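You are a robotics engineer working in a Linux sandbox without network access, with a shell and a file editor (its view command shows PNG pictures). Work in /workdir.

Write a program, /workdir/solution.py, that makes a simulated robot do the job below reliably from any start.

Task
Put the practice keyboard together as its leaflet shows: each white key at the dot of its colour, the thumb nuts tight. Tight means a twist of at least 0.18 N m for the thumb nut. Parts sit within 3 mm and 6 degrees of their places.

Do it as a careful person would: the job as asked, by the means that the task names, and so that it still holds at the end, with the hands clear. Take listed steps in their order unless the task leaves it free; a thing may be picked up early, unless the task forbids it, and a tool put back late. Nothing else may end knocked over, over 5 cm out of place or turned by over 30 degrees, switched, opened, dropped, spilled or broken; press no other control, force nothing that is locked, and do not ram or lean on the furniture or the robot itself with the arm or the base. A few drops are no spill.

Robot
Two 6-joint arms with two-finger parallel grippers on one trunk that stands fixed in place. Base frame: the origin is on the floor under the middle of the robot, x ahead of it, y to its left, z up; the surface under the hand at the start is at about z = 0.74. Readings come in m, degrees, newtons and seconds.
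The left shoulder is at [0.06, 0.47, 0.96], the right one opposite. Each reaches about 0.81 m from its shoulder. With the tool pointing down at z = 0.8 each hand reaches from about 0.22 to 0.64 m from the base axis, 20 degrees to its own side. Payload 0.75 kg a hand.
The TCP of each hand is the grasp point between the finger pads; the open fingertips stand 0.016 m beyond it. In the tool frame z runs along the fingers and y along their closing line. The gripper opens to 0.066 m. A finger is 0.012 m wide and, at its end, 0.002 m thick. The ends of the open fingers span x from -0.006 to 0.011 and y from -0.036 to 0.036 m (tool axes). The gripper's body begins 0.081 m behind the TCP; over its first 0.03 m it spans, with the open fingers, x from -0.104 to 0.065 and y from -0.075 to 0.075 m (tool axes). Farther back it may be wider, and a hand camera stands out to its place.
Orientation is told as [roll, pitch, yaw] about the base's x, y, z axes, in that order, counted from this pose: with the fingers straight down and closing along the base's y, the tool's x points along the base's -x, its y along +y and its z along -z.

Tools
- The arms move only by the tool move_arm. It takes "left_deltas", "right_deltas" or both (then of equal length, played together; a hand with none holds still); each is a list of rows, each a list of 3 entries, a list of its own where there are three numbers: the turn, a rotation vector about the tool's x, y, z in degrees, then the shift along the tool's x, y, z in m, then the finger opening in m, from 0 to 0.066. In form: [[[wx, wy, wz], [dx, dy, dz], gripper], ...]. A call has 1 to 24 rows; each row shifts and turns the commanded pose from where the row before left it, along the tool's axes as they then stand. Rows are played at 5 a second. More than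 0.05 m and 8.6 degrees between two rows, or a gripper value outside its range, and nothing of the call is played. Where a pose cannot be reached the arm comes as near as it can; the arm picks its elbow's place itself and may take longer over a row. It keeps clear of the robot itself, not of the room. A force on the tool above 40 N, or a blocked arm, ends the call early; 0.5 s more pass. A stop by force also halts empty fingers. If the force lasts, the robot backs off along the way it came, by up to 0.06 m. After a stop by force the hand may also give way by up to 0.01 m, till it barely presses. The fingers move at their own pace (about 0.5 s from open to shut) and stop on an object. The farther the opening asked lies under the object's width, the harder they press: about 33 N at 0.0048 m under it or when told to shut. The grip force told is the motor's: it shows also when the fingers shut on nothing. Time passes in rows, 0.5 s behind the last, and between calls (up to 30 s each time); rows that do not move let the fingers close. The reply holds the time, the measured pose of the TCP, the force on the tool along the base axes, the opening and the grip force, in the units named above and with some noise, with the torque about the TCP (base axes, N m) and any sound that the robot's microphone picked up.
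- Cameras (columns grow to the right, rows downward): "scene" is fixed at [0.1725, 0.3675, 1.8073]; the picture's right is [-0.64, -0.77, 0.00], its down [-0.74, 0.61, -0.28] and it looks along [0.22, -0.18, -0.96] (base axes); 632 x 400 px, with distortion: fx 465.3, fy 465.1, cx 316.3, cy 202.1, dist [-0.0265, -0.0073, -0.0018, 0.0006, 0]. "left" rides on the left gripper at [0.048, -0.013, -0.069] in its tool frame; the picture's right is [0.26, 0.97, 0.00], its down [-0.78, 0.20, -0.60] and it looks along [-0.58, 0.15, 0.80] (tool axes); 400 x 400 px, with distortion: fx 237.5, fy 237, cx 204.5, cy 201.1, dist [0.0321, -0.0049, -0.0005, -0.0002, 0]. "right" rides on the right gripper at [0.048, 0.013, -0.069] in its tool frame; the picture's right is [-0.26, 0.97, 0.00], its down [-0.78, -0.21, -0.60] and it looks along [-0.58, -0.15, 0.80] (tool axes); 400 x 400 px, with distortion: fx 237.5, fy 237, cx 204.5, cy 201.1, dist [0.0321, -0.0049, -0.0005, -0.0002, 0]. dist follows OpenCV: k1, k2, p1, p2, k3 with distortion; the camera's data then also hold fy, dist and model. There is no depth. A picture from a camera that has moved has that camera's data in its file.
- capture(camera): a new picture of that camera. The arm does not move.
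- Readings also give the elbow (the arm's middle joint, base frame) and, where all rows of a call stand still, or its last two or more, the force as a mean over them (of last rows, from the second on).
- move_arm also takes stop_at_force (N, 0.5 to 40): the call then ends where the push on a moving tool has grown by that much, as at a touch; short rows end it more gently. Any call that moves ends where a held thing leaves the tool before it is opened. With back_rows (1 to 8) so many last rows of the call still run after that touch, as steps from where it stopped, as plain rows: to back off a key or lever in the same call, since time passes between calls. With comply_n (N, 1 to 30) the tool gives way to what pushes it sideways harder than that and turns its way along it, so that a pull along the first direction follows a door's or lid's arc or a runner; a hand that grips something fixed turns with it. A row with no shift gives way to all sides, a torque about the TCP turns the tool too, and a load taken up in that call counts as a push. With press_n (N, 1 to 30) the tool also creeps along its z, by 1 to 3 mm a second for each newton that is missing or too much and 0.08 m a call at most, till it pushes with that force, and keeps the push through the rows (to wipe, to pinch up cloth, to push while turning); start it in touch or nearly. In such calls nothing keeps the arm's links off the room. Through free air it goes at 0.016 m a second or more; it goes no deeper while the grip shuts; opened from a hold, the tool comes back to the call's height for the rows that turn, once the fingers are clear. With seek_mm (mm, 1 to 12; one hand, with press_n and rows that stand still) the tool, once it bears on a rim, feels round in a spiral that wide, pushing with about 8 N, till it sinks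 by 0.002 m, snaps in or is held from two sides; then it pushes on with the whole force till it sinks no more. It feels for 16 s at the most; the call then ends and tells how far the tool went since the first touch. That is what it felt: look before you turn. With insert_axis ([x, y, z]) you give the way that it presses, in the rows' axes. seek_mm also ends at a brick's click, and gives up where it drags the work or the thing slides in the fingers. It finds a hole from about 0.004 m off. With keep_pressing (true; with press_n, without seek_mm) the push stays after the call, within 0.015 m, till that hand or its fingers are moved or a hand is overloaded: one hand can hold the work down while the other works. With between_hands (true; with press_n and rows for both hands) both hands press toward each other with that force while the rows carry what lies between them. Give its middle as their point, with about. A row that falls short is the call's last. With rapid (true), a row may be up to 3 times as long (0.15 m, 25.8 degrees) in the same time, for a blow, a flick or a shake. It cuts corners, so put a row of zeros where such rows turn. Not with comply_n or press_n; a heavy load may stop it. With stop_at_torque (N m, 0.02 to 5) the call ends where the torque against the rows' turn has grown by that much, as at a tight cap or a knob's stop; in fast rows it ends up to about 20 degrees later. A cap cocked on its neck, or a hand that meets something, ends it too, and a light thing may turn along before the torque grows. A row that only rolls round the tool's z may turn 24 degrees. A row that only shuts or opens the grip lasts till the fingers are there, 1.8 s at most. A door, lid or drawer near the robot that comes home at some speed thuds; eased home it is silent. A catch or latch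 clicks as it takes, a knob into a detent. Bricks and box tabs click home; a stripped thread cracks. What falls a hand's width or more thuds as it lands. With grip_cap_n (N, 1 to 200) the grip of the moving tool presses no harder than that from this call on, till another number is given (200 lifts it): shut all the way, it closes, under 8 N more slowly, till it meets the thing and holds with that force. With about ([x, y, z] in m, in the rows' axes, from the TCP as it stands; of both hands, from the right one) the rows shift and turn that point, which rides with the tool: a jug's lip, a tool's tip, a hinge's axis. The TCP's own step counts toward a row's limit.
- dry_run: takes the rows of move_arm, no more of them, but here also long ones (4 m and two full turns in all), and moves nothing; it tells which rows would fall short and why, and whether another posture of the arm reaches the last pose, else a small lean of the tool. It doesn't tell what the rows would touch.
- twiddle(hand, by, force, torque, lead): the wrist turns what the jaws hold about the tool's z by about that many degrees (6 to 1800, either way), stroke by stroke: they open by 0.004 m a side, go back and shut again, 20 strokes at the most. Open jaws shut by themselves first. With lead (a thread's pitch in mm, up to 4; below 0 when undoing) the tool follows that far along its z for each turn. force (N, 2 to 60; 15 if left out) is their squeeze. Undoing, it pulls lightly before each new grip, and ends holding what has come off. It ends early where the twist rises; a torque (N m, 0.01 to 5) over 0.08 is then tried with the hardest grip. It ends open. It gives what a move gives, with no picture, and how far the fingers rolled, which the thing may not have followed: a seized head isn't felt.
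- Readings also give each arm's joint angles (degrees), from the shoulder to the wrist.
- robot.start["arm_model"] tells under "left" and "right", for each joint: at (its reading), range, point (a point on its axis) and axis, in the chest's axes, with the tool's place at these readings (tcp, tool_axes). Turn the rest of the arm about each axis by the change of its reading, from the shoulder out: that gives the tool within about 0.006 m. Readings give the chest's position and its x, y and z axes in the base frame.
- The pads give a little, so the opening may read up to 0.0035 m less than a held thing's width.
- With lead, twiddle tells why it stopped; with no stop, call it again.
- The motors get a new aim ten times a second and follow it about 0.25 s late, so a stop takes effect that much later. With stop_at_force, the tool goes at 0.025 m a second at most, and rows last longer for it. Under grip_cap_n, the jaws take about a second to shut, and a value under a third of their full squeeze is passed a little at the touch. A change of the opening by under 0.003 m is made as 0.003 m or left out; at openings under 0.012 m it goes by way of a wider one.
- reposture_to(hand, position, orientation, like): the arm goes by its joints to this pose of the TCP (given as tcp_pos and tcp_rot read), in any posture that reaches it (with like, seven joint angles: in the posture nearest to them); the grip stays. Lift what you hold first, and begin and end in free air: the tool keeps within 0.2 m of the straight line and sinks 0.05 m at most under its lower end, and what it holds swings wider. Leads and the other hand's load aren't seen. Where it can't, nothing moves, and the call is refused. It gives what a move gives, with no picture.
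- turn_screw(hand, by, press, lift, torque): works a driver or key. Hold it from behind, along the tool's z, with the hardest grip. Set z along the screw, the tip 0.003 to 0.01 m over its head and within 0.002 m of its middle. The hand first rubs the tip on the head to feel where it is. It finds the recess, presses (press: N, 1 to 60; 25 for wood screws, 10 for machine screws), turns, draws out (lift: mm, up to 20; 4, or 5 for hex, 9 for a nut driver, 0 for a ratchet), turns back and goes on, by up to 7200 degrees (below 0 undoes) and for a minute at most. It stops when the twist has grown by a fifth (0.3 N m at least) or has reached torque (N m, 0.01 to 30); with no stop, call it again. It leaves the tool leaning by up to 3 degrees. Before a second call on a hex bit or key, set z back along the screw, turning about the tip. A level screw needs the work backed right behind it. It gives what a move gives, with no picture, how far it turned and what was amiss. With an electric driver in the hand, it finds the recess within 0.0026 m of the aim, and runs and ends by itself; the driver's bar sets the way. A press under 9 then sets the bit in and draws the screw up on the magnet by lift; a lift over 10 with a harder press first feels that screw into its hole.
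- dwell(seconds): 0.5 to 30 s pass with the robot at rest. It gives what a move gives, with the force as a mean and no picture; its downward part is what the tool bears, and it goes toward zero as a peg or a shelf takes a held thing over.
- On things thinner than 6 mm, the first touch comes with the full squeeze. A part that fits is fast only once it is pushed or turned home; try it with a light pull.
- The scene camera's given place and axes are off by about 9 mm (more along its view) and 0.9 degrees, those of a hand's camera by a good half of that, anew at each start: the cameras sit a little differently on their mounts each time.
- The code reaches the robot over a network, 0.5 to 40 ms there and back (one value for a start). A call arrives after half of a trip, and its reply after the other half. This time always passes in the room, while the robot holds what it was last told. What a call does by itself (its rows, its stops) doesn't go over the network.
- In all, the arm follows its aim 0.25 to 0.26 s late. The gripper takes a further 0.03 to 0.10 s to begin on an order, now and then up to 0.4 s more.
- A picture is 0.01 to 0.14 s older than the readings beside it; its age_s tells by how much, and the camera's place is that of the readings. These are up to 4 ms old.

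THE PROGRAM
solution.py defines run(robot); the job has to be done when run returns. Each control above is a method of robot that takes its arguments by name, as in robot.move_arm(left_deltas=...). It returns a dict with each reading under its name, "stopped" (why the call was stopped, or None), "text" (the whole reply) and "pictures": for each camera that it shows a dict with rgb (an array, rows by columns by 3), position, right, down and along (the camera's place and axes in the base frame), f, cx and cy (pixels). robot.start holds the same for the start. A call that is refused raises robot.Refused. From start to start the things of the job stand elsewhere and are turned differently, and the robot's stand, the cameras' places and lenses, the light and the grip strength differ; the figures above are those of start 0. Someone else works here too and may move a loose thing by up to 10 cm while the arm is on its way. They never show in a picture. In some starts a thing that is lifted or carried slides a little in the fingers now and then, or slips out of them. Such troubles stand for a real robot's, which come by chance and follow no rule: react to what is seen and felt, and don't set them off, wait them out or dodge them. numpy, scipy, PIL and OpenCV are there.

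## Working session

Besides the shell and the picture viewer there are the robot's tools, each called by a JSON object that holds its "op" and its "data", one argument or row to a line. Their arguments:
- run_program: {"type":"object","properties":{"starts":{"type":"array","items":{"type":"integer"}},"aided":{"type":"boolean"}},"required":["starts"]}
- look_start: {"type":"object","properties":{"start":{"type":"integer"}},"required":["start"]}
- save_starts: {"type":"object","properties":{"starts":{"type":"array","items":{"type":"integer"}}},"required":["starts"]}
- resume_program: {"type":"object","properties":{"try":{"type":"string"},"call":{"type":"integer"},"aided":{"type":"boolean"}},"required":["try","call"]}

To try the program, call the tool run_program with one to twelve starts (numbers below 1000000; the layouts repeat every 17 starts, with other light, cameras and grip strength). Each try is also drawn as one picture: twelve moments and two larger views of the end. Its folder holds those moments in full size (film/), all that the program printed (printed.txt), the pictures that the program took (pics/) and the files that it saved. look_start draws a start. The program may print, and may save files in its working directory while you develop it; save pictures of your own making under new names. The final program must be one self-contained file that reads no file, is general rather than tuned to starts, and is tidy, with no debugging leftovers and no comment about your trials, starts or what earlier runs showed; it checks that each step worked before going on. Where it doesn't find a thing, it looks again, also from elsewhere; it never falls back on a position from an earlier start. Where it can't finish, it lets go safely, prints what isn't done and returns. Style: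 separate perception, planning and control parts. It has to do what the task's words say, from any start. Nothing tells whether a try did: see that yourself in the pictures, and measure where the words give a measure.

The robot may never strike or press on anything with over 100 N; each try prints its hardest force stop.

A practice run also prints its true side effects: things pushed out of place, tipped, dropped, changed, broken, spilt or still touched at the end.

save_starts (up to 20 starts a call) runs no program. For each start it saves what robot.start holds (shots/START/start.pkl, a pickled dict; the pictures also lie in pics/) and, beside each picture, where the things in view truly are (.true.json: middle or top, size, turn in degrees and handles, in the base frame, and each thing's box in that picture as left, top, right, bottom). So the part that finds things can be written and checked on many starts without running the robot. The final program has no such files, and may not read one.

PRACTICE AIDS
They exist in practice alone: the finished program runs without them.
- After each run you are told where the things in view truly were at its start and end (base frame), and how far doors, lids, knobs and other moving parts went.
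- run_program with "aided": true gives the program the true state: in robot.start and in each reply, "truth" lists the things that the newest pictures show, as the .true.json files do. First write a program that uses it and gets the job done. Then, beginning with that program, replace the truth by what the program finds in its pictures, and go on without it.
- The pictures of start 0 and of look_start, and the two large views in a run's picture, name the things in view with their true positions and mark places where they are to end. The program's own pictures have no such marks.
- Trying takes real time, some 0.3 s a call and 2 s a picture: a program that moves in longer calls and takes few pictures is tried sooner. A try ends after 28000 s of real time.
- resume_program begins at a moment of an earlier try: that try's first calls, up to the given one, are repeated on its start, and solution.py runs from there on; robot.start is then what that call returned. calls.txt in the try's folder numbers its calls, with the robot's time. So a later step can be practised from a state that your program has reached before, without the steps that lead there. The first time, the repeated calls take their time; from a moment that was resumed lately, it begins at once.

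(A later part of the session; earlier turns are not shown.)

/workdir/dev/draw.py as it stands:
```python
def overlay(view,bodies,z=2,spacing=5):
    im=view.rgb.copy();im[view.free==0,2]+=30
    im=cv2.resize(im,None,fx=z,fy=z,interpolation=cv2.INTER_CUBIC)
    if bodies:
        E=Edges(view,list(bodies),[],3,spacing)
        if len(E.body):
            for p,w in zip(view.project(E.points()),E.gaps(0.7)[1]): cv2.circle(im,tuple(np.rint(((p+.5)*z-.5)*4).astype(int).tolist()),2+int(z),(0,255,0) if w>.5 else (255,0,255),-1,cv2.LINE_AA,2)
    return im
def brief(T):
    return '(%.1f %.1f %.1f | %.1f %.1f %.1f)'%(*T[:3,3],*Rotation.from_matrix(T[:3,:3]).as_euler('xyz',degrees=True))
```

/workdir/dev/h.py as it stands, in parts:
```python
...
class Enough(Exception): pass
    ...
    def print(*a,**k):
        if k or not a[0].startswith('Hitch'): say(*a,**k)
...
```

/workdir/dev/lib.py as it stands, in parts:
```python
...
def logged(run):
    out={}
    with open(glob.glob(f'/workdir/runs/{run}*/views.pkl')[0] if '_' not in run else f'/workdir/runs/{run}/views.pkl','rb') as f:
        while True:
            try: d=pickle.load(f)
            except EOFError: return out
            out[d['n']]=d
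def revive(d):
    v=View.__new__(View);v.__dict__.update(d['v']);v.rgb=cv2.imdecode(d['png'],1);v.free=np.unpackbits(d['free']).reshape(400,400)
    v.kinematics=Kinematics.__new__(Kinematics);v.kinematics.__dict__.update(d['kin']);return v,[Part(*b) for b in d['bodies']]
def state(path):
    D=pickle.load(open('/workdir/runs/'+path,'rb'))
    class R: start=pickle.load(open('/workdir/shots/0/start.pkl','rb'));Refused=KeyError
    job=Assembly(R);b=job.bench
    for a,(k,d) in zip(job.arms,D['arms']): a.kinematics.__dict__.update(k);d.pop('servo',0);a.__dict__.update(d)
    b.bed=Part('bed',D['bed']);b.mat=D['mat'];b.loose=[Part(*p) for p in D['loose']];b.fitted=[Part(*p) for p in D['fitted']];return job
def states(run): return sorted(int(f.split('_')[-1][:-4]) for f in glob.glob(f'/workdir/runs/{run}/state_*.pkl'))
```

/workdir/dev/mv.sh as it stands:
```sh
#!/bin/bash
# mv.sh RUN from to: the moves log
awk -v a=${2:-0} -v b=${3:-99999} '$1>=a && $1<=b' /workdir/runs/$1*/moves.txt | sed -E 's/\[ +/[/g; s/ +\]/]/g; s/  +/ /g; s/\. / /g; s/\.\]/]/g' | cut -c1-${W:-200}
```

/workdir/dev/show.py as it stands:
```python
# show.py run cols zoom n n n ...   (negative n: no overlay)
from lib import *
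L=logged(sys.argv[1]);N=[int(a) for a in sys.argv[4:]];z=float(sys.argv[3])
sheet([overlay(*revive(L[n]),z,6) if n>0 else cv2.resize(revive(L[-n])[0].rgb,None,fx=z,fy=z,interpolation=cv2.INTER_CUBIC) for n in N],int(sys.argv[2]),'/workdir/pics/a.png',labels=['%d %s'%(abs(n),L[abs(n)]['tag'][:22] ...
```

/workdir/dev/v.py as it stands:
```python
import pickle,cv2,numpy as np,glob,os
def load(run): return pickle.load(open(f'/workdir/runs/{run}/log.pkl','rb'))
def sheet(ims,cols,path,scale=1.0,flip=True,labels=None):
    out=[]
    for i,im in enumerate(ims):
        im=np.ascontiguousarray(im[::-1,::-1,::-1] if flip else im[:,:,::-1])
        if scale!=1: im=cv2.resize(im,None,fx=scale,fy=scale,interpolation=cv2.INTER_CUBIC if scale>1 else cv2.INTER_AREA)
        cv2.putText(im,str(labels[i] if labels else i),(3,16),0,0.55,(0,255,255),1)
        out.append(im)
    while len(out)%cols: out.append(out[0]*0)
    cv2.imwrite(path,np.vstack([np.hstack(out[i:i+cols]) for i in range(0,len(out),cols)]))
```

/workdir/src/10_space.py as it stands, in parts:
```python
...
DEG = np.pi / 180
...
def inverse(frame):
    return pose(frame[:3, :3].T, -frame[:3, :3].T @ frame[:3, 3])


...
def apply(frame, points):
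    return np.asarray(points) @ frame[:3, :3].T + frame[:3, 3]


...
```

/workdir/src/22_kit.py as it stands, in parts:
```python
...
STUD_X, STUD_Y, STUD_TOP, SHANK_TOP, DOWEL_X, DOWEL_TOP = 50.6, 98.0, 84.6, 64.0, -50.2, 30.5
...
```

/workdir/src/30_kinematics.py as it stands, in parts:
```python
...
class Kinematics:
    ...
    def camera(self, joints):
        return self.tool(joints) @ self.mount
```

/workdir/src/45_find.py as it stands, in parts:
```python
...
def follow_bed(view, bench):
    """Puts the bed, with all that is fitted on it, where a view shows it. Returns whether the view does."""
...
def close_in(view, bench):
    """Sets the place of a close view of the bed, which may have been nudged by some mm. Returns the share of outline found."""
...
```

```bash
cd /workdir; cat src/75_look.py
```

```text
# ======================================================================
# Control: looking around
# ======================================================================

class Trouble(Exception):
    """A step didn't work out as it should."""


class Lookout:
    """Takes the hands to where they are needed, one at a time, and keeps the bench up to date from their cameras."""

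    def __init__(self, arms, bench):
        self.arms, self.bench = arms, bench

    def park(self, arm):
        if np.abs(arm.joints - arm.parked).max() > 8 * DEG:
            arm.travel(arm.parked, self.bench.level + HIGH_ENOUGH)

    def send(self, arm, joints):
        """Takes one arm to a posture, with the other out of its way."""
        for other in self.arms:
            if other is not arm:
                self.park(other)
        if joints is None or not arm.travel(joints, self.bench.level + HIGH_ENOUGH):
            raise Trouble(f"the {arm.side} arm did not get through")

    def look_at(self, arm, target, distances, used=()):
        """A view of a target from a good place; None if the arm has none, or has its hand full."""
        directions = [unit(target - view.pose[:3, 3]) for view in used]
        joints, _ = best_vantage(arm.kinematics, arm.joints, np.array(target), self.bench.level, distances, directions)
        if joints is None or arm.held:
            return None
        arm.opening = WIDE_OPEN
        self.send(arm, joints)
        return arm.picture()

    def look_over(self, place, count, distance):
        """Up to so many views of a place from different sides, by the nearest empty hand that can take them."""
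        views = []
        for arm in sorted(self.arms, key=lambda arm: np.linalg.norm(arm.kinematics.shoulder - place)):
            while len(views) < count and (view := self.look_at(arm, place, (distance, distance + 50), views)):
                views.append(view)
        return views

    def scan(self, arm, offset=0):
        """Views of the arm's half of the table."""
        side = np.sign(arm.kinematics.shoulder[1])
        rows = [(x, side * (y - offset), self.bench.level)
                for k, y in enumerate((560, 400, 230, 60)[int(side < 0):]) for x in (320, 510)[::(-1) ** k]]
        return [view for view in (self.look_at(arm, target, (270,)) for target in rows) if view]

    def survey(self):
        """Finds the bed, learns each arm's errors from many looks at it, and finds the parts."""
        bench, views, locked = self.bench, [], []
        for arm in self.arms:
            views += self.scan(arm)
        for arm in self.arms[::-1]:
            views += self._study_bed(arm, views, locked)
        for view in views:
            view.pose = view.pose if view in locked else view.kinematics.camera(view.joints)
            view.hide_fingers(WIDE_OPEN, 9)
        bench.outline_mat(views)
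        find_parts(views, bench)
        self._refine(views)
        find_parts(views, bench)

    def _first_lock(self, views):
        """One of these views that shows the bed well, set in the bed's world."""
        for view in sorted(views, key=lambda view: -surface_odds(view)[..., SURFACES.index("walnut")].sum())[:6]:
            view.hide_fingers(WIDE_OPEN, 16)
            bed = find_bed(view, self.bench.level)
            if bed:
                self.bench.bed = self.bench.bed or bed
                view.pose = self.bench.bed.pose @ inverse(bed.pose) @ view.pose
                return view
        return None

    def _study_bed(self, arm, earlier, locked):
        """Takes varied views of the bed and calibrates the arm on them. Adds those that show the bed to `locked`."""
        bench, side = self.bench, np.sign(arm.kinematics.shoulder[1])
        for other in [None] + self.arms:
            if not bench.bed:
                self._first_lock(self.scan(other, 85) if other else earlier)
        if not bench.bed:
            raise Trouble("the key bed is nowhere to be seen")
        target = apply(bench.bed.pose, (-25, 0, BED_TOP))
        target[1] = side * max(side * target[1] + 25, -50)
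        views = []
        for joints in varied_vantages(arm.kinematics, [target], bench.level, 8)[::-1 if arm.joints[5] > 0 else 1]:
            self.send(arm, joints)
            views.append(arm.picture())
        waiting = [view for view in views + earlier if view.kinematics is arm.kinematics]
        own = [self._first_lock(waiting)]
        if own[0] is None:
            raise Trouble(f"the {arm.side} camera does not find the key bed")
        waiting.remove(own[0])
        arm.gain /= colour_excess(own, bench.bed)
        calibrate(locked + own, [bench.bed])
        while waiting:
            view = min(waiting, key=lambda view: min(np.abs(view.joints - known.joints).sum() for known in own))
            waiting.remove(view)
            view.pose = arm.kinematics.camera(view.joints)
            view.hide_fingers(WIDE_OPEN, 16)
            if lock(view, [bench.bed], 10 if len(own) < 4 else 5, 4) > LOCKED:
                own.append(view)
                if len(own) < 5:
                    calibrate(locked + own, [bench.bed])
        locked += own
        calibrate(locked, [bench.bed])
        arm.gain /= colour_excess(own, bench.bed)
        trace("calibrated", arm.side, len(own), arm.kinematics.errors.round(2), arm.gain.round(2))
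        return views

    def _refine(self, views):
        """Calibrates once more, with the parts that lie flat on the mat as further landmarks."""
        bench = self.bench
        flat = [part for part in bench.loose if part.pose[2, 2] > 0.997 and abs(apply(part.pose, part.shape.middle * (1, 0, 0))[2] - bench.level) < 4]
        for part in flat:
            middle = part.shape.middle * (1, 1, 0)
            part.pose = shift(*part.middle[:2], bench.level) @ turn_z(heading(part.pose)) @ shift(*-middle)
        landmarks = [bench.bed] + flat
        for reach in (6, 3):
            calibrate(views, landmarks, reach)
        for view in views:
            view.hide_fingers(WIDE_OPEN)
        trace("refined", [arm.kinematics.errors.round(2) for arm in self.arms], np.std([slack(v).moved / [1, 1, 1, DEG, DEG, DEG] for v in views], 0).round(2))

    def check_bed(self):
        """Finds out where the bed is now. Returns a view of it, or None."""
        for aside in (0, -90, 90):
            for view in self.look_over(apply(self.bench.bed.pose, (-15, aside, KEY_SEAT)), 1, 270):
                found = follow_bed(view, self.bench)
                trace_view(view, [self.bench.bed] + self.bench.fitted, "check_bed %s %s" % (found, brief(self.bench.bed.pose)))
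                if found:
                    return view
        return None

    def check_place(self, place, again=True):
        """Looks closely at the loose parts around a place, and once more where that leaves a doubt."""
        views = self.look_over(np.r_[place[:2], min(place[2], self.bench.level + 40)], 3, 240)
        hints = review(views, self.bench)
        trace_views(views, self.bench.loose, "check_place %s" % self.bench.missing())
        if again and hints:
            self.check_place(hints[0], again=False)

    def find_missing(self):
        """Searches the bed and the whole table for as long as a part is missing."""
        if self.bench.missing():
            self.check_place(self.bench.bed.middle)
        for offset, arm in itertools.product((85, 0), self.arms):
            if self.bench.missing():
                views = self.scan(arm, offset)
                hints = review(views, self.bench)
                trace_views(views, self.bench.loose, "find_missing %s" % self.bench.missing())
                for place in hints:
                    self.check_place(place, again=False)

    def astray(self, view):
        """The fitted parts that a view of the bed does not show in their seats."""
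        bench, found = self.bench, []
        for part in bench.fitted:
            seen = Part(part.name, part.pose)
            if clearest_views([view], seen, 1, least=0.4):
                rating = rate([view], seen, bench.apart_from(part), (7, 3), resting([seen], 1.0, 0.8, lift=1.5, tilt=0.5))
                trace("astray?", part.name, round(rating, 2), round(misfit(seen, part.pose), 1))
                if rating < 0.3 or misfit(seen, part.pose) > 5:
                    found.append(part)
        return found

    def sight_part(self, arm, part):
        """Looks at a loose part from where the hand is. Returns whether it lies about where it was believed to."""
        view = arm.picture()
        rating = rate_along([view], part, self.bench.apart_from(part))
        trace_view(view, [part], "part %s %.2f" % (part.name, rating))
        return rating > LIKELY[part.kind] - (0.35 if part.on_edge else 0.14 if self.bench.perched(part) else 0.04)

    def sight_offer(self, taker, giver):
        """Measures, from one hand, where the other holds its part."""
        view, part = taker.picture(), giver.held
        points = hand_points(round(giver.width))[0]
        for portion in (points[:, 2] < -60, (points[:, 2] > -75) & (points[:, 1] > 0), (points[:, 2] > -75) & (points[:, 1] < 0)):
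            view.blank(view.free, apply(giver.tool, points[portion]), 5)
        rating = rate_aloft(view, part, giver.tool)
        trace_view(view, [part], "offer %.2f %s" % (rating, brief(inverse(giver.tool @ giver.hold) @ part.pose)))
        if rating < 0.3:
            raise Trouble(f"the {part.name} has slipped")

    def fit_load(self, arm, view, holds=()):
        """Tries ways in which the part may sit in the fingers, and keeps the best. Returns whether any of them fits."""
        part, pad, best = arm.held, shift(PAD_MIDDLE, 0, 10), (0.0, arm.hold)
        slides = [pad @ shift(x, 0, z) @ turn_y(pitch * DEG) @ inverse(pad) @ arm.hold
                  for x, z in ((0, 0), (0, 5), (7, 0), (-7, 0)) for pitch in (0, -6, 6, -13, 13, -21, 21)]
        for hold in [arm.hold, *holds, *slides[1:]]:
            part.pose = arm.tool @ hold
            support = fit_edges([view], [part], [in_hand(part, arm.tool, 1.5)], reaches=(12, 6, 3), spacing=4)[part]
            rating = support.rating + 0.06 * (hold is arm.hold)
            best = max(best, (rating, inverse(arm.tool) @ part.pose), key=lambda entry: entry[0])
            if rating > 0.76:
                break
        trace("load", part.name, round(best[0], 2), brief(best[1] @ inverse(arm.hold)), arm.width)
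        arm.hold = best[1]
        part.pose = arm.tool @ arm.hold
        trace_view(view, [part], "load")
        return best[0] > 0.39

    def sight_load(self, arm, holds=()):
        """Measures how the part sits in the fingers."""
        if not arm.holding or not self.fit_load(arm, arm.picture(), holds):
            raise Trouble(f"the {arm.held.name} has slipped")
        if arm.errand.final and arm.width > arm.errand.grasp.width + 1.2:
            raise Trouble(f"the {arm.held.name} sits askew in the fingers")

    def sight_bed(self, arm, first=False):
        """Measures where the hand and its load are over the bed."""
        part, bench = arm.held, self.bench
        if not arm.holding:
            raise Trouble(f"the {part.name} has slipped")
        view = arm.picture()
        if not self.fit_load(arm, view):
            raise Trouble(f"the {part.name} has slipped")
        camera, load = slack(view), in_hand(part, arm.tool, 0.5)
        camera.members.append(part)
        stand_ins, plays = ([], []) if part.kind in ("key", "sharp") else bench.stand_ins()
        landmarks, freedoms = [bench.bed] + stand_ins, [camera, load, bench.sliding(stand_ins, 1.5 if first else 0.6)] + plays
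        support = fit_edges([view], landmarks + [part], freedoms, [] if stand_ins else bench.fitted,
                            (12, 6, 3) if first else (5, 3), spacing=6 if stand_ins else 4)
        found = pooled([support[landmark] for landmark in landmarks])
        trace_view(view, [bench.bed, part] + (stand_ins or bench.fitted), "bed %.2f all %.2f %d load %.2f %s" % (support[bench.bed].share, *found[:2], support[part].rating, (camera.moved / [1, 1, 1, DEG, DEG, DEG]).round(1)))
        if found.share < (0.41 if first else 0.25):
            raise Trouble("the key bed is not where it was")
        arm.trust(view)
        arm.hold = inverse(arm.tool) @ part.pose

    def sight_seated(self, arm, part, seat):
        """Measures, from two sides, a part that was let go over its seat. Returns how far it is off; infinite if unseen."""
        bench, middle, views, rated = self.bench, shift(*part.shape.middle), [arm.picture()], []
        views += filter(None, [self.look_at(arm, part.middle, (190, 230, 270), views)])
        stand_ins, plays = bench.stand_ins()
        fit_edges(views, [bench.bed] + stand_ins, [slack(view) for view in views] + plays + [bench.sliding(stand_ins, 1.0)], [part], (8, 3), 7)
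        for lift, pitch in ((0, 0), (5, 0), (11, 0), (18, 0), (9, 5), (9, -5), (25, 0), (25, 5), (20, -12)):
            part.pose = bench.bed.pose @ shift(z=lift) @ seat @ middle @ turn_y(pitch * DEG) @ inverse(middle)
            rating = rate(views, part, [bench.bed] + stand_ins, (6, 3), resting([part], 0.9, 0.7, lift=2.5, tilt=0.9))
            off = misfit(part, bench.bed.pose @ seat)
            rated.append((rating - 0.006 * min(off, 8), off, part.pose))
            if rating > 0.6 and off < 1.8:
                break
        rating, off, part.pose = max(rated, key=lambda entry: entry[0])
        trace("seated", [np.round(entry[:2], 2).tolist() for entry in rated[:3]], round(rating, 2), brief(inverse(bench.bed.pose @ seat @ middle) @ part.pose @ middle))
        trace_views(views, [bench.bed] + stand_ins + [part], "seated")
        return off if rating > 0.4 else np.inf

    def sight_nut(self, arm, nut):
        """Measures where the hand is over a nut on its stud, and how high the nut is."""
        bench, view = self.bench, arm.picture()
        on_stud = inverse(bench.bed.pose) @ nut.pose
        close_in(view, bench)
        freedoms = [slack(view), bench.sliding([], 1.0), resting([nut], 0.3, 0.1, lift=2, tilt=0.3)]
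        support = fit_edges([view], [bench.bed] + bench.fitted, freedoms, reaches=(9, 5, 3), spacing=6)
        trace_view(view, [bench.bed] + bench.fitted, "nut %.2f all %.2f %s" % (support[nut].share, pooled(support.values()).share, brief(inverse(self.bench.bed.pose) @ nut.pose)))
        seen = min(support[nut].share, pooled(support.values()).share) > 0.42
        if seen:
            on_stud[2, 3] = nut.pose[2, 3] - bench.level
        nut.pose = bench.bed.pose @ on_stud
        if not seen:
            raise Trouble("the nut is not where it was")
        arm.trust(view)
```

```bash
cd /workdir; grep -E "v[0-9]+ nut|HITCH|SCREW|stroke" runs/035_start235/trace.txt | cut -c1-120 | awk '$1>860'; dev/mv.sh 035_start235 668 688;  cd dev; python3 show.py 035_start235 3 1.2 248 253 258 -248 -253 263
```

```text
879 1605s SCREW right (1.9 0.0 18.8 | 180.0 30.0 0.0) 280 152
881 1611s v290 nut 0.72 all 0.73 (50.9 -97.8 76.0 | -0.0 0.0 -0.0)
889 1631s v291 nut 0.46 all 0.62 (51.0 -97.9 75.7 | 0.0 -0.0 -0.0)
889 1631s stroke 0.03 gap 7.17
896 1648s v292 nut 0.48 all 0.62 (51.0 -97.9 75.4 | 0.0 0.0 -0.0)
896 1648s stroke 0.14 gap 6.93
907 1663s v293 nut 0.52 all 0.61 (51.1 -97.9 75.1 | 0.0 0.0 -0.0)
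907 1663s stroke 0.01 gap 6.57
914 1680s v294 nut 0.45 all 0.62 (51.1 -97.9 74.8 | 0.0 -0.0 -0.0)
914 1680s stroke 0.16 gap 6.32
925 1695s v295 nut 0.51 all 0.63 (51.0 -97.9 74.7 | 0.0 0.0 -0.0)
925 1695s stroke 0.05 gap 6.18
932 1712s v296 nut 0.46 all 0.63 (51.1 -97.9 74.5 | 0.0 0.0 -0.0)
932 1712s stroke 0.11 gap 6.0
939 1730s v297 nut 0.46 all 0.61 (51.1 -97.9 74.0 | -0.0 -0.0 -0.0)
939 1730s stroke 0.06 gap 5.5
946 1747s v298 nut 0.51 all 0.61 (51.0 -97.9 73.7 | -0.0 0.0 -0.0)
946 1747s stroke 0.06 gap 5.23
953 1765s v299 nut 0.48 all 0.62 (51.0 -97.9 73.4 | 0.0 -0.0 -0.0)
953 1765s stroke 0.12 gap 4.85
960 1782s v300 nut 0.50 all 0.61 (51.0 -97.9 72.9 | -0.0 0.0 -0.0)
960 1782s stroke 0.04 gap 4.39
967 1799s v301 nut 0.45 all 0.63 (51.0 -98.0 72.7 | 0.0 -0.0 -0.0)
967 1799s stroke 0.06 gap 4.18
974 1816s v302 nut 0.50 all 0.63 (51.1 -98.0 72.2 | 0.0 0.0 -0.0)
974 1816s stroke 0.06 gap 3.7
981 1833s v303 nut 0.47 all 0.62 (51.1 -98.0 72.0 | 0.0 0.0 -0.0)
981 1833s stroke 0.03 gap 3.48
988 1850s v304 nut 0.47 all 0.61 (51.1 -98.0 71.6 | -0.0 -0.0 -0.0)
988 1850s stroke 0.08 gap 3.12
995 1867s v305 nut 0.43 all 0.61 (51.0 -97.9 71.3 | 0.0 0.0 -0.0)
995 1867s stroke 0.03 gap 2.83
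1002 1884s v306 nut 0.44 all 0.61 (51.0 -97.9 71.0 | 0.0 0.0 -0.0)
1002 1884s stroke 0.05 gap 2.51
1009 1901s v307 nut 0.41 all 0.60 (51.1 -97.9 70.7 | 0.0 -0.0 -0.0)
1009 1901s HITCH tighten the nut is not where it was
1015 1916s SCREW right (1.9 0.0 18.8 | 180.0 30.0 0.0) 288 152
1018 1927s v309 nut 0.74 all 0.74 (50.6 -97.8 69.9 | -0.0 -0.1 0.0)
1027 1949s v310 nut 0.42 all 0.61 (51.0 -97.9 69.9 | -0.0 -0.0 -0.0)
1027 1949s HITCH tighten the nut is not where it was
1032 1962s SCREW right (1.9 0.0 18.8 | 180.0 30.0 0.0) 288 152
1035 1973s v312 nut 0.76 all 0.74 (50.5 -97.7 69.8 | -0.0 -0.0 0.0)
1047 1993s v313 nut 0.41 all 0.60 (51.0 -97.9 69.7 | -0.0 -0.0 -0.0)
1047 1993s HITCH tighten the nut is not where it was
1052 2007s SCREW right (1.9 0.0 18.8 | 180.0 30.0 0.0) 288 152
1055 2018s v315 nut 0.75 all 0.73 (50.5 -97.8 69.6 | -0.0 -0.0 0.0)
1064 2041s v316 nut 0.44 all 0.62 (51.0 -97.9 69.9 | -0.0 0.0 -0.0)
1064 2041s stroke 0.11 gap 1.37
1077 2060s v317 nut 0.42 all 0.60 (51.1 -97.9 69.9 | -0.0 -0.0 -0.0)
1077 2060s stroke 0.18 gap 1.42
1089 2076s v318 nut 0.36 all 0.61 (51.0 -97.8 70.1 | -0.0 0.0 -0.0)
1089 2076s HITCH tighten the nut is not where it was
1094 2090s SCREW right (1.9 0.0 18.8 | 180.0 30.0 0.0) 288 144
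1097 2102s v320 nut 0.64 all 0.72 (50.7 -97.7 69.9 | -0.0 -0.0 -0.0)
1110 2124s v321 nut 0.35 all 0.60 (50.8 -98.0 70.0 | -0.0 -0.0 0.0)
1110 2124s HITCH tighten the nut is not where it was
670 l 37 True q [-43 63 24 18 92 -97] dq [-0.01 -0.2 1.06 -0.01 -0.78 -0.67] err [-0.01 -0.59 1.26 0.12 -0.76 -0.29] miss [-0.1 -0.4 0.3] [0.3, 0.0, -2.8] [-0.05, -0.15, -0.07] 40.0
672 l 5 True q [-43 64 27 18 88 -98] dq [-0.01 0.1 0.16 0 -0.29 -0.06] err [0.06 0.39 0.09 0.02 -0.03 0.01] miss [0.3 -1.2 4.5] [5.4, -3.8, 2.4] [0.13, 0.12, 0.04] 40.0
673 l 1 True SURPRISE q [-43 63 24 18 90 -98] dq [-0.06 -0.39 -0.09 -0.02 0.03 -0.01] err [0.04 -0.44 -3.44 -0.02 1.9 0.33] miss [-4.1 3.3 -22.8] [-4.0, 4.0, 1.3] [0.01, 0.01, 0.03] 40.0
675 l 3 True q [-43 64 21 18 92 -97] dq [-0 0.13 -0.66 0.01 0.51 0.17] err [0.03 0.28 -0.54 -0.15 0.34 0.07] miss [0.2 0.1 0.3] [-9.6, 9.1, -0.1] [-0.17, -0.11, -0.01] 48.0
676 l 3 True q [-43 58 30 18 90 -98] dq [0 -0.93 1.29 -0.01 -0.34 -0.11] err [-0.03 0.1 -0.63 0.22 -0.01 -0.03] miss [-1.7 1 -2.6] [14.9, -13.3, 1.0] [0.16, 0.07, 0.06] 48.0
677 l 10 True q [-40 44 45 -20 73 -128] dq [0.06 -0.24 0.27 -0.67 -0.3 -0.53] err [0 -0.01 -0.1 -0.08 0.03 -0.12] miss [-0 0.3 -0.8] [7.1, -6.4, -1.0] [0.02, -0.09, -0.01] 66.0
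679 l 15 True q [-10 -15 116 -0 79 -10] dq [0.35 -0.69 0.82 0.23 0.08 1.37] err [0.1 0.12 -0.27 -0.08 0.03 -0.09] miss [-1.2 0 -0.8] [7.0, -1.1, 1.1] [-0.09, -0.19, -0.02] 66.0
680 r 8 True q [33 23 82 12 98 33] dq [0.52 0.88 -0.79 0.28 0.44 0.52] err [0.12 -0.18 0.34 0 -0.05 0.01] miss [1.6 0.1 0.1] [-8.4, -4.2, -2.8] [0.08, -0.29, -0.02] 66.0
682 r 6 True q [53 25 91 -9 85 56] dq [0.78 0.07 0.35 -0.8 -0.5 0.88] err [-0.15 -0.07 0.08 0.22 -0.01 -0] miss [0.1 0.5 -0.1] [1.9, 1.5, 3.5] [-0.21, 0.19, -0.05] 66.0
684 r 10 True q [39 34 75 6 92 98] dq [-0.28 0.18 -0.31 0.3 0.13 0.8] err [0.06 -0.03 0.11 -0.08 0.12 0.15] miss [0.8 0.4 0.1] [-8.1, -6.9, -0.9] [0.1, -0.27, 0.05] 66.0
686 r 11 True q [10 -15 116 0 79 10] dq [-0.49 -0.83 0.68 -0.11 -0.21 -1.48] err [0.09 -0.16 0.05 -0 0.11 -0.01] miss [0.8 -0.3 -0.5] [7.7, 2.0, 2.4] [-0.03, 0.25, -0.02] 66.0
687 l 15 True q [-44 64 19 18 95 -96] dq [0 3.84 -7.22 0.08 3.22 1.04] err [-0 -0.26 -1.13 0.37 0.08 0.44] miss [-3.1 1.4 -9] [-5.9, 6.5, 4.6] [-0.23, -0.19, -0.06] 40.4
```

View /workdir/pics/a.png

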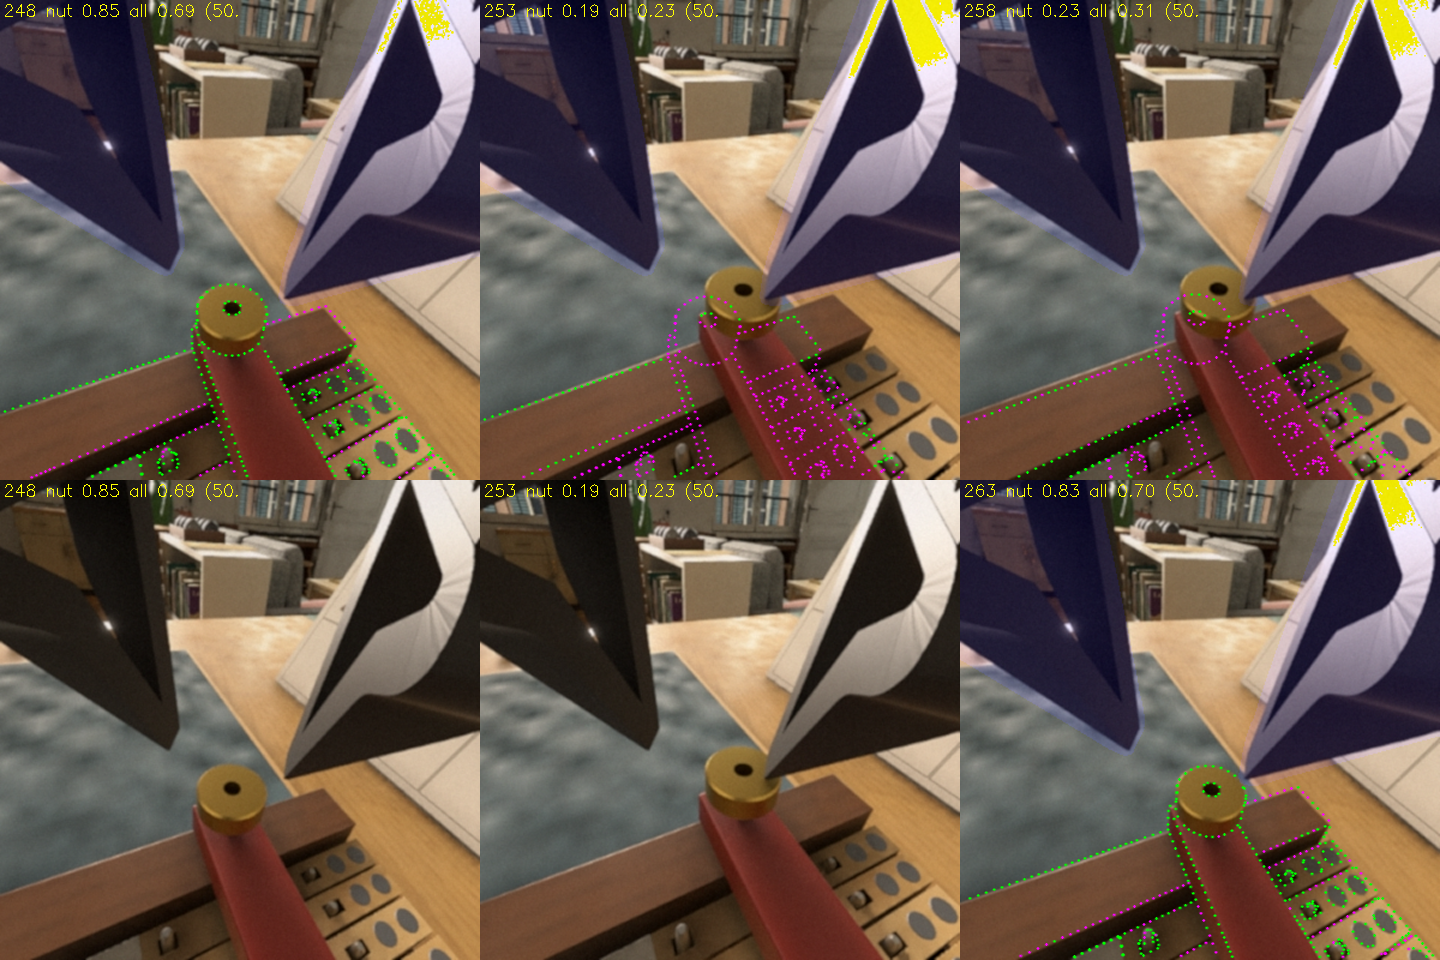

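```bash
cd /workdir; grep -E "check_bed|calibrated|refined" runs/035_start235/trace.txt | cut -c1-220; cd dev; python3 - <<'E'
from lib import *
for c in states('035_start235')[-16:]:
    D=pickle.load(open(f'/workdir/runs/035_start235/state_{c}.pkl','rb'));print(c,brief(D['bed']))
E
python3 show.py 035_start235 3 1.2 249 307 -307 309 318 -318
```

```text
47 70s calibrated right 11 [ 0.01 -0.22  0.57  1.2  -2.06 -0.69 -0.06 -0.14 -0.07 -1.45  2.36 -4.61 -0.21  0.46  0.3 ] [0.68 0.72 0.79]
65 109s calibrated left 11 [ 0.76  0.1  -0.13  0.43  2.61  0.93 -0.1  -0.01  0.02 -0.25 -2.12 -3.7  -0.32 -0.22 -0.05] [0.94 1.07 1.26]
65 109s refined [array([ 0.83, -0.21,  0.18,  0.4 ,  2.64,  1.06, -0.16, -0.04, -0.05,  0.18, -2.43, -3.93, -0.4 , -0.29, -0.1 ]), array([ 0.38, -0.32,  0.49,  1.26, -1.94, -0.75,  0.02, -0.05, -0.06, -1.57,  2.93, -5.12
345 601s v112 check_bed True (488.6 17.1 750.6 | 0.0 -0.0 3.0)
678 1200s v249 check_bed True (487.3 16.6 750.6 | 0.0 -0.0 2.8)
692 1231s v254 check_bed True (487.4 16.7 750.6 | 0.0 -0.0 2.7)
707 1261s v259 check_bed True (487.6 16.6 750.6 | 0.0 -0.0 2.7)
1015 1916s v308 check_bed True (488.5 15.7 750.6 | 0.0 -0.0 2.0)
1032 1962s v311 check_bed True (488.3 15.5 750.6 | 0.0 -0.0 2.0)
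1052 2007s v314 check_bed True (488.5 15.5 750.6 | 0.0 -0.0 2.1)
1094 2090s v319 check_bed True (487.7 14.8 750.6 | 0.0 -0.0 1.8)
1115 2137s v322 check_bed True (487.1 15.0 750.6 | 0.0 -0.0 1.6)
1118 2147s v323 check_bed True (487.2 14.5 750.6 | 0.0 -0.0 1.6)
506 (488.1 18.5 750.6 | 0.0 -0.0 2.8)
523 (488.1 18.5 750.6 | 0.0 -0.0 2.8)
555 (487.5 18.9 750.6 | 0.0 -0.0 3.0)
587 (488.1 18.4 750.6 | -0.0 -0.0 2.8)
616 (488.2 18.3 750.6 | 0.0 -0.0 2.8)
643 (488.2 18.3 750.6 | 0.0 -0.0 2.8)
668 (488.1 19.0 750.6 | -0.0 -0.0 2.9)
685 (487.3 16.6 750.6 | 0.0 -0.0 2.8)
699 (487.4 16.7 750.6 | 0.0 -0.0 2.7)
714 (487.6 16.6 750.6 | 0.0 -0.0 2.7)
855 (490.3 15.3 750.6 | -0.0 -0.0 2.2)
879 (489.3 16.6 750.6 | -0.0 -0.0 2.5)
1015 (488.5 15.7 750.6 | 0.0 -0.0 2.0)
1032 (488.3 15.5 750.6 | 0.0 -0.0 2.0)
1052 (488.5 15.5 750.6 | 0.0 -0.0 2.1)
1094 (487.7 14.8 750.6 | 0.0 -0.0 1.8)
```

View /workdir/pics/a.png

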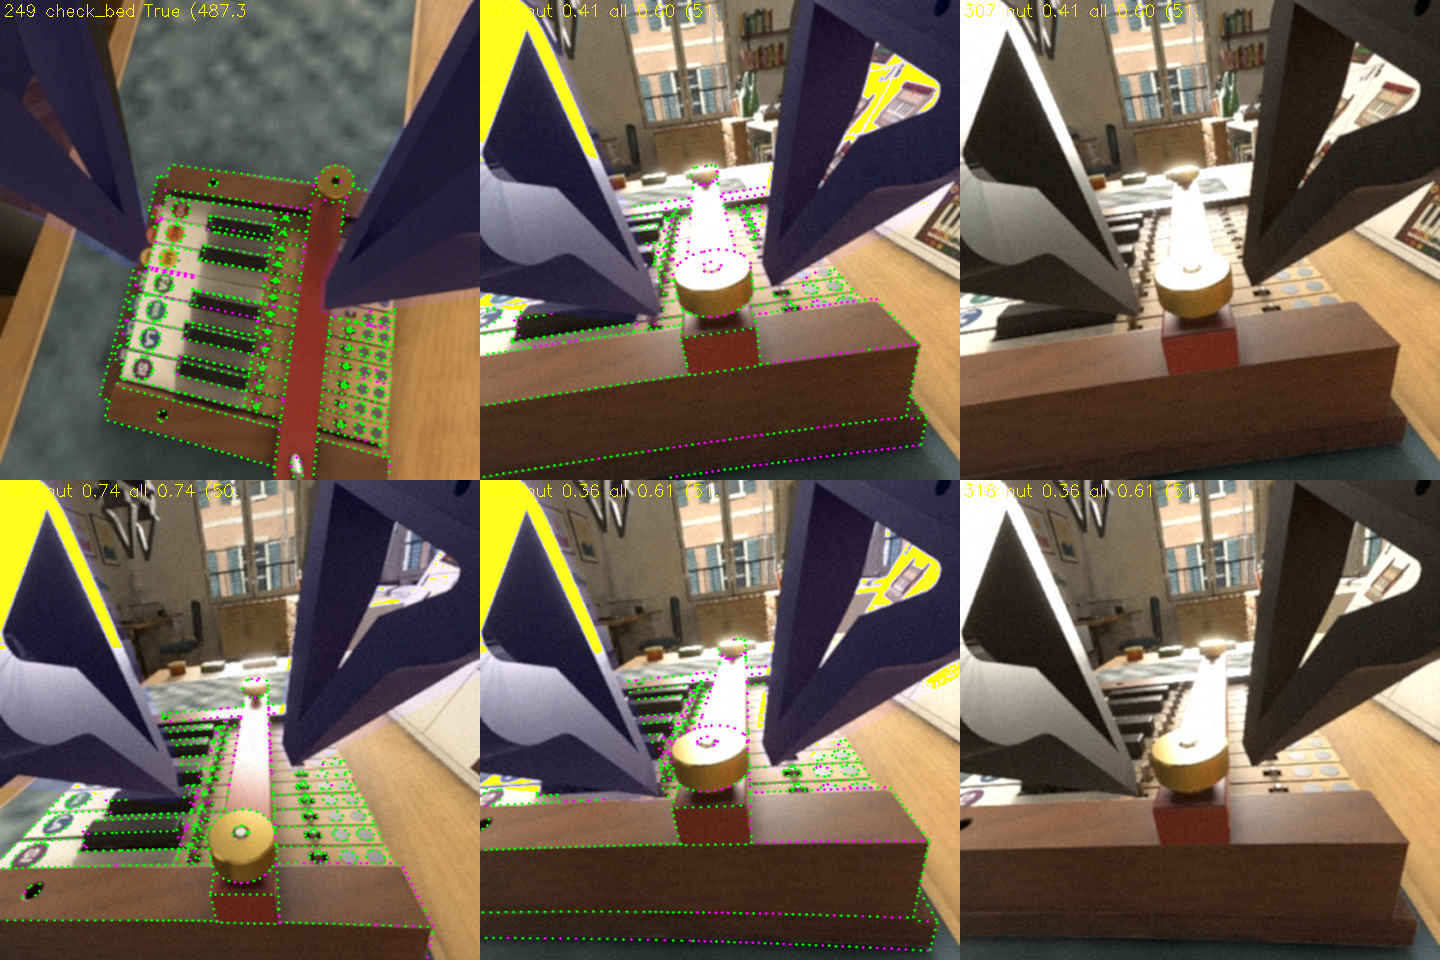

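```bash
cd /workdir; cd dev; python3 - <<'E'
from lib import *
L=logged('035_start235')
for n,c in ((248,668),(253,685),(258,699),(263,714)):
    v,B=revive(L[n]);J=state(f'035_start235/state_{c}.pkl');b=J.bench
    told=v.kinematics.camera(v.joints);v.pose=told
    stud=lambda:apply(inverse(v.pose)@b.bed.pose,(STUD_X,STUD_Y,80))
    s0=stud();t=time.time();sh=close_in(v,b);print(n,(v.joints/DEG).round(1),round(sh,2),(stud()-s0).round(1),round(time.time()-t,1))
    b=state(f'035_start235/state_{c}.pkl').bench;v.pose=told;t=time.time();ok=follow_bed(v,b);print('  follow',ok,(stud()-s0).round(1),round(time.time()-t,1))
E
cat ../src/70_arm.py
```

```text
248 [-43.3  62.8  24.1  17.7  92.5 -97.2] 0.68 [-3.3  0.5 -2.5] 0.3
  follow True [-3.4  0.5 -2.7] 4.6
253 [-43.5  64.4  19.3  17.9  94.5 -96.2] 0.23 [-5.7 -0.3  1.6] 2.0
  follow False [0. 0. 0.] 4.8
258 [-43.5  63.6  22.2  17.8  93.6 -96.7] 0.31 [-4.3 -1.8  1.6] 1.8
  follow False [0. 0. 0.] 4.8
263 [-43.6  57.9  34.   17.7  88.1 -98.9] 0.69 [-0.4  1.5  0.2] 0.2
  follow True [-0.3  1.5  0.3] 1.1
# ======================================================================
# Control: moving a soft, sticky arm precisely
# ======================================================================

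class Servo:
    """Keeps track of the aim that an arm's motors follow, and learns how far the joints lag behind it."""

    # Each joint's usual lag in degrees: by the arm's weight, by friction, and by friction under that weight.
    USUAL = np.array([(0, 0.16, 0), (-1.51, 0.33, 0.85), (-0.26, 0.36, 0), (-0.39, 0.14, 0), (-0.16, 0.2, 0), (0, 0.18, 0)])
    SCATTER = np.array([0.07, 0.22, 0.35, 0.14, 0.28, 0.19])
    AIM_SPREAD = np.array([8, 8, 8, DEG, DEG, DEG])

    def __init__(self, kinematics, joints):
        self.kinematics, self.weights = kinematics, self.USUAL.copy()
        self.doubt = np.diag(np.r_[np.zeros(6), 0.05 + 0.1 * np.abs(self.USUAL).ravel()] ** 2)
        self.aim, self.pivot, self.surprised = None, None, False
        self.restart(kinematics.forward(joints))

    def restart(self, aim):
        """Takes the aim to be about at this pose."""
        self.aim, self.pivot = aim, shift(*aim[:3, 3])
        self.doubt = block_diag(np.diag(self.AIM_SPREAD ** 2), self.doubt[6:, 6:])

    def rows(self, start, end):
        """Turns and shifts, as finely as the robot takes them, that bring the aim from one posture to another."""
        twist = to_twist(inverse(self.aim) @ self.kinematics.forward(end))
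        if np.linalg.norm(twist[:3]) > 49 or np.linalg.norm(twist[3:]) > 8.4 * DEG:
            return self.rows(start, (start + end) / 2) + self.rows((start + end) / 2, end)
        way, turn = twist[:3].round(1), (twist[3:] / DEG).round(1)
        self.aim = rigid(self.aim @ from_twist(np.r_[way, turn * DEG]))
        return [[turn.tolist(), (way / 1000).tolist()]]

    def _nudged(self, joints):
        return [self.kinematics.forward(joints + nudge) for nudge in 1e-3 * np.eye(6)]

    def _causes(self, joints, step):
        heights = [apply(tool, (0, 0, -100))[2] for tool in [self.kinematics.forward(joints)] + self._nudged(joints)]
        levers = (heights[0] - heights[1:]) / (1, 0.5, 0.3, 0.1, 0.1, 1)
        way = np.clip(step / (0.05 * DEG), -1, 1)
        return np.column_stack([levers, way, way * np.abs(levers)])

    def lead(self, joints, step):
        """How far ahead of the joints the aim has to be for them to make a step."""
        return (self._causes(joints, step) * self.weights).sum(1) * DEG

    def learn(self, joints, step, miss):
        """A Kalman update of the aim and of the lags, from how far a free move fell short of some joint angles."""
        back = inverse(self.kinematics.forward(joints)) @ self.pivot
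        jacobian = np.column_stack([to_twist(inverse(self.pivot) @ tool @ back) for tool in self._nudged(joints)]) * 1e3
        design = np.hstack([np.linalg.pinv(jacobian) / DEG, block_diag(*self._causes(joints, step))])
        spread = design @ self.doubt @ design.T + np.diag(self.SCATTER ** 2)
        self.surprised = miss @ np.linalg.solve(spread, miss) > 45 * DEG ** 2
        if not self.surprised:
            gain = np.linalg.solve(spread, design @ self.doubt).T
            change = gain @ miss / DEG
            self.doubt -= gain @ spread @ gain.T
            self.doubt[:6, :6] += np.diag((self.AIM_SPREAD / 100) ** 2)
            self.weights += change[6:].reshape(self.weights.shape)
            self.aim = self.pivot @ from_twist(-change[:6]) @ inverse(self.pivot) @ self.aim


class Arm:
    """Moves one arm by its joints, leading each by as much as its friction holds it back."""

    def __init__(self, robot, side):
        self.robot, self.side = robot, side
        self.kinematics = Kinematics(robot.start["arm_model"][side], robot.start["chest position"])
        self.correction = np.eye(4)
        self.opening = self.last_opening = WIDE_OPEN
        self._read(robot.start)
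        self.command, self.servo = self.joints.copy(), Servo(self.kinematics, self.joints)
        camera = View.told_pose(robot.start["pictures"][side])
        self.kinematics.told_mount = inverse(self.kinematics.forward(self.joints)) @ camera
        cast = View(robot.start["pictures"][side], self.kinematics, self.joints, None).finger_colour()
        self.gain = np.float32((1, 1, 0.96) / cast)
        self.held, self.hold, self.errand = None, None, None
        self.mishaps = collections.Counter()

    def _read(self, reply):
        self.reply = reply
        rotation = Rotation.from_euler("xyz", reply[self.side + "_tcp_rot"], degrees=True).as_matrix()
        told = pose(rotation, 1000 * np.array(reply[self.side + "_tcp_pos"])) @ FINGERS_DOWN
        coarse = np.delete(reply[self.side + "_joint angles"], 2) * self.kinematics.signs * DEG
        fine = self.kinematics.backward(told)
        self.joints = fine if fine is not None and np.abs(fine - coarse).max() < DEG else coarse
        self.width = 1000 * reply[self.side + "_grip_width"]

    @property
    def tool(self):
        return self.correction @ self.kinematics.tool(self.joints)

    @property
    def holding(self):
        return self.held is not None and self.width > 6

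    @property
    def twist(self):
        """The torque in N m against a clockwise roll of the hand, with the wrist's own friction."""
        return -np.dot(self.reply[self.side + "_wrist_torque"], self.kinematics.forward(self.joints)[:3, 2])

    def solve(self, tool):
        return self.kinematics.joints(inverse(self.correction) @ tool)

    def _send(self, commands):
        moves = [] if commands and self.opening == self.last_opening else [[[0, 0, 0], [0, 0, 0]]]
        for command in commands:
            moves += self.servo.rows(self.command, command)
            self.command = command
        rows, self.last_opening = [move + [self.opening / 1000] for move in moves], self.opening
        for first in range(0, len(rows), 24):
            self._read(self.robot.move_arm(**{self.side + "_deltas": rows[first:first + 24]}))
            if self.reply["stopped"] or "out of reach" in self.reply["text"]:
                self.command = self.joints.copy()
                self.servo.restart(self.kinematics.forward(self.joints))
                return False
        return True

    def follow(self, path, touching=False):
        """Goes through joint readings, one a row. Returns whether nothing stopped it."""
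        steps = np.diff([self.joints, *path], axis=0)
        leads = np.array([self.servo.lead(joints, step) for joints, step in zip(path, steps)])
        if not self._send([self.joints + leads[0]] + list(path + leads)):
            return False
        if not touching:
            self.servo.learn(path[-1], steps[-1], wrap(path[-1] - self.joints))
        return True

    def steer(self, tools, touching=False):
        """Goes through tool poses, one a row, but more slowly where the elbow has far to go."""
        path = [self.solve(tool) for tool in tools]
        if any(joints is None for joints in path) or np.abs(np.diff([self.joints, *path], axis=0)).max() > 40 * DEG:
            return False
        legs = [np.linspace(a, b, 2 + int(abs(b - a)[2] / (4 * DEG)))[1:] for a, b in zip([self.joints, *path], path)]
        return self.follow(list(np.concatenate(legs)), touching)

    def sweep(self, *stations):
        """Goes smoothly through stations in joint space."""
        path = np.concatenate([np.linspace(a, b, 12) for a, b in zip([self.joints, *stations], stations)])
        tools = [self.kinematics.forward(joints) for joints in path]
        twists = np.array([to_twist(inverse(a) @ b) for a, b in zip(tools, tools[1:])])
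        rows = np.maximum(np.linalg.norm(twists[:, :3], axis=1) / 36, np.linalg.norm(twists[:, 3:], axis=1) / (7.5 * DEG))
        progress = np.r_[0, np.cumsum(rows + 1e-9)]
        pace = np.cumsum(np.r_[0.4, np.ones(int(progress[-1])), 0.5, 0.15])
        marks = pace / pace[-1] * progress[-1]
        arrived = self.follow(list(np.column_stack([np.interp(marks, progress, column) for column in path.T])))
        if self.servo.surprised:
            self.servo.restart(self.servo.aim)
        return arrived

    def glide(self, tool, step=12.0, touching=False):
        """Goes straight to a tool pose, in rows of about `step` mm that get shorter toward the end."""
        start = self.tool
        twist = to_twist(inverse(start) @ tool)
        count = int(max(np.linalg.norm(twist[:3]) / step, np.linalg.norm(twist[3:]) / (4 * DEG)) * 1.4) + 1
        return self.steer([blend(start, tool, 1 - (1 - k / count) ** 1.6) for k in range(1, count + 1)], touching)

    def miss(self, tool):
        """The way from the fingertips to where they would be at this tool pose."""
        return apply(tool, (0, 0, FINGER_TIP)) - apply(self.tool, (0, 0, FINGER_TIP))

    @property
    def scatter(self):
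        """By about how many mm the hand's height is a matter of chance; the more, the straighter the elbow."""
        return np.interp(self.joints[2] / DEG, (34, 60), (3.6, 1.0))

    def held_up(self, tool):
        """Whether the hand stands so much higher than a tool pose that something must be in its way."""
        return self.miss(tool)[2] < -2 - 1.5 * self.scatter

    def near(self, tool, sideways, times=1.0):
        return np.linalg.norm(self.miss(tool) / (sideways, sideways, 1.5 + self.scatter / 2)) < times

    def settle(self, tool, sideways, step=8.0):
        """Goes to a tool pose, and tries again if it comes to rest too far off. Returns whether it is about there."""
        for _ in range(3):
            if not self.glide(tool, step) or self.miss(tool)[2] < -9:
                return False
            if self.near(tool, sideways):
                break
        return self.near(tool, sideways, 2.5)

    def descend(self, tool, height):
        """Goes down to a tool pose from a height over it in short steps, but stops where something bears the hand."""
        for up in np.arange(height, -1, -7):
            if not self.glide(shift(z=up) @ tool, 4 + 8 * (up == height), True) or self.held_up(shift(z=up + 3) @ tool):
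                break

    def lift(self, height, step=12.0):
        """Goes straight up, and in toward the shoulder where the reach ends."""
        start = self.tool
        straight = next((up for up in np.arange(height, 0, -5) if self.solve(shift(z=up) @ start) is not None), 0)
        if straight > 0:
            self.glide(shift(z=straight) @ start, step)
        if straight < height:
            self.sweep(raised(self.kinematics, self.joints, height - straight))

    def grip(self, opening):
        self.opening = float(np.clip(opening, 0, WIDE_OPEN))
        self._send([])

    def travel(self, joints, ceiling):
        """Goes to a far posture, over everything that is lower than the ceiling."""
        load = apply(self.hold, self.held.shape.corners) if self.held else np.zeros((0, 3))
        self.correction = np.eye(4)
        return self.sweep(*way_over(self.kinematics, self.joints, joints, load, ceiling))

    def picture(self):
        """A new view of this hand's camera."""
        view = View(self.robot.capture(camera=self.side)["pictures"][self.side], self.kinematics, self.joints, self.gain)
        view.pose = self.correction @ view.pose
        view.hide_fingers(self.width)
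        return view

    def trust(self, view):
        """Takes the hand to be where the fit of its newest view says."""
        self.correction = view.pose @ inverse(self.kinematics.camera(view.joints))

    @property
    def parked(self):
        return self.kinematics.backward(shift(330, 0.9 * self.kinematics.shoulder[1], 1010) @ FINGERS_DOWN)
```

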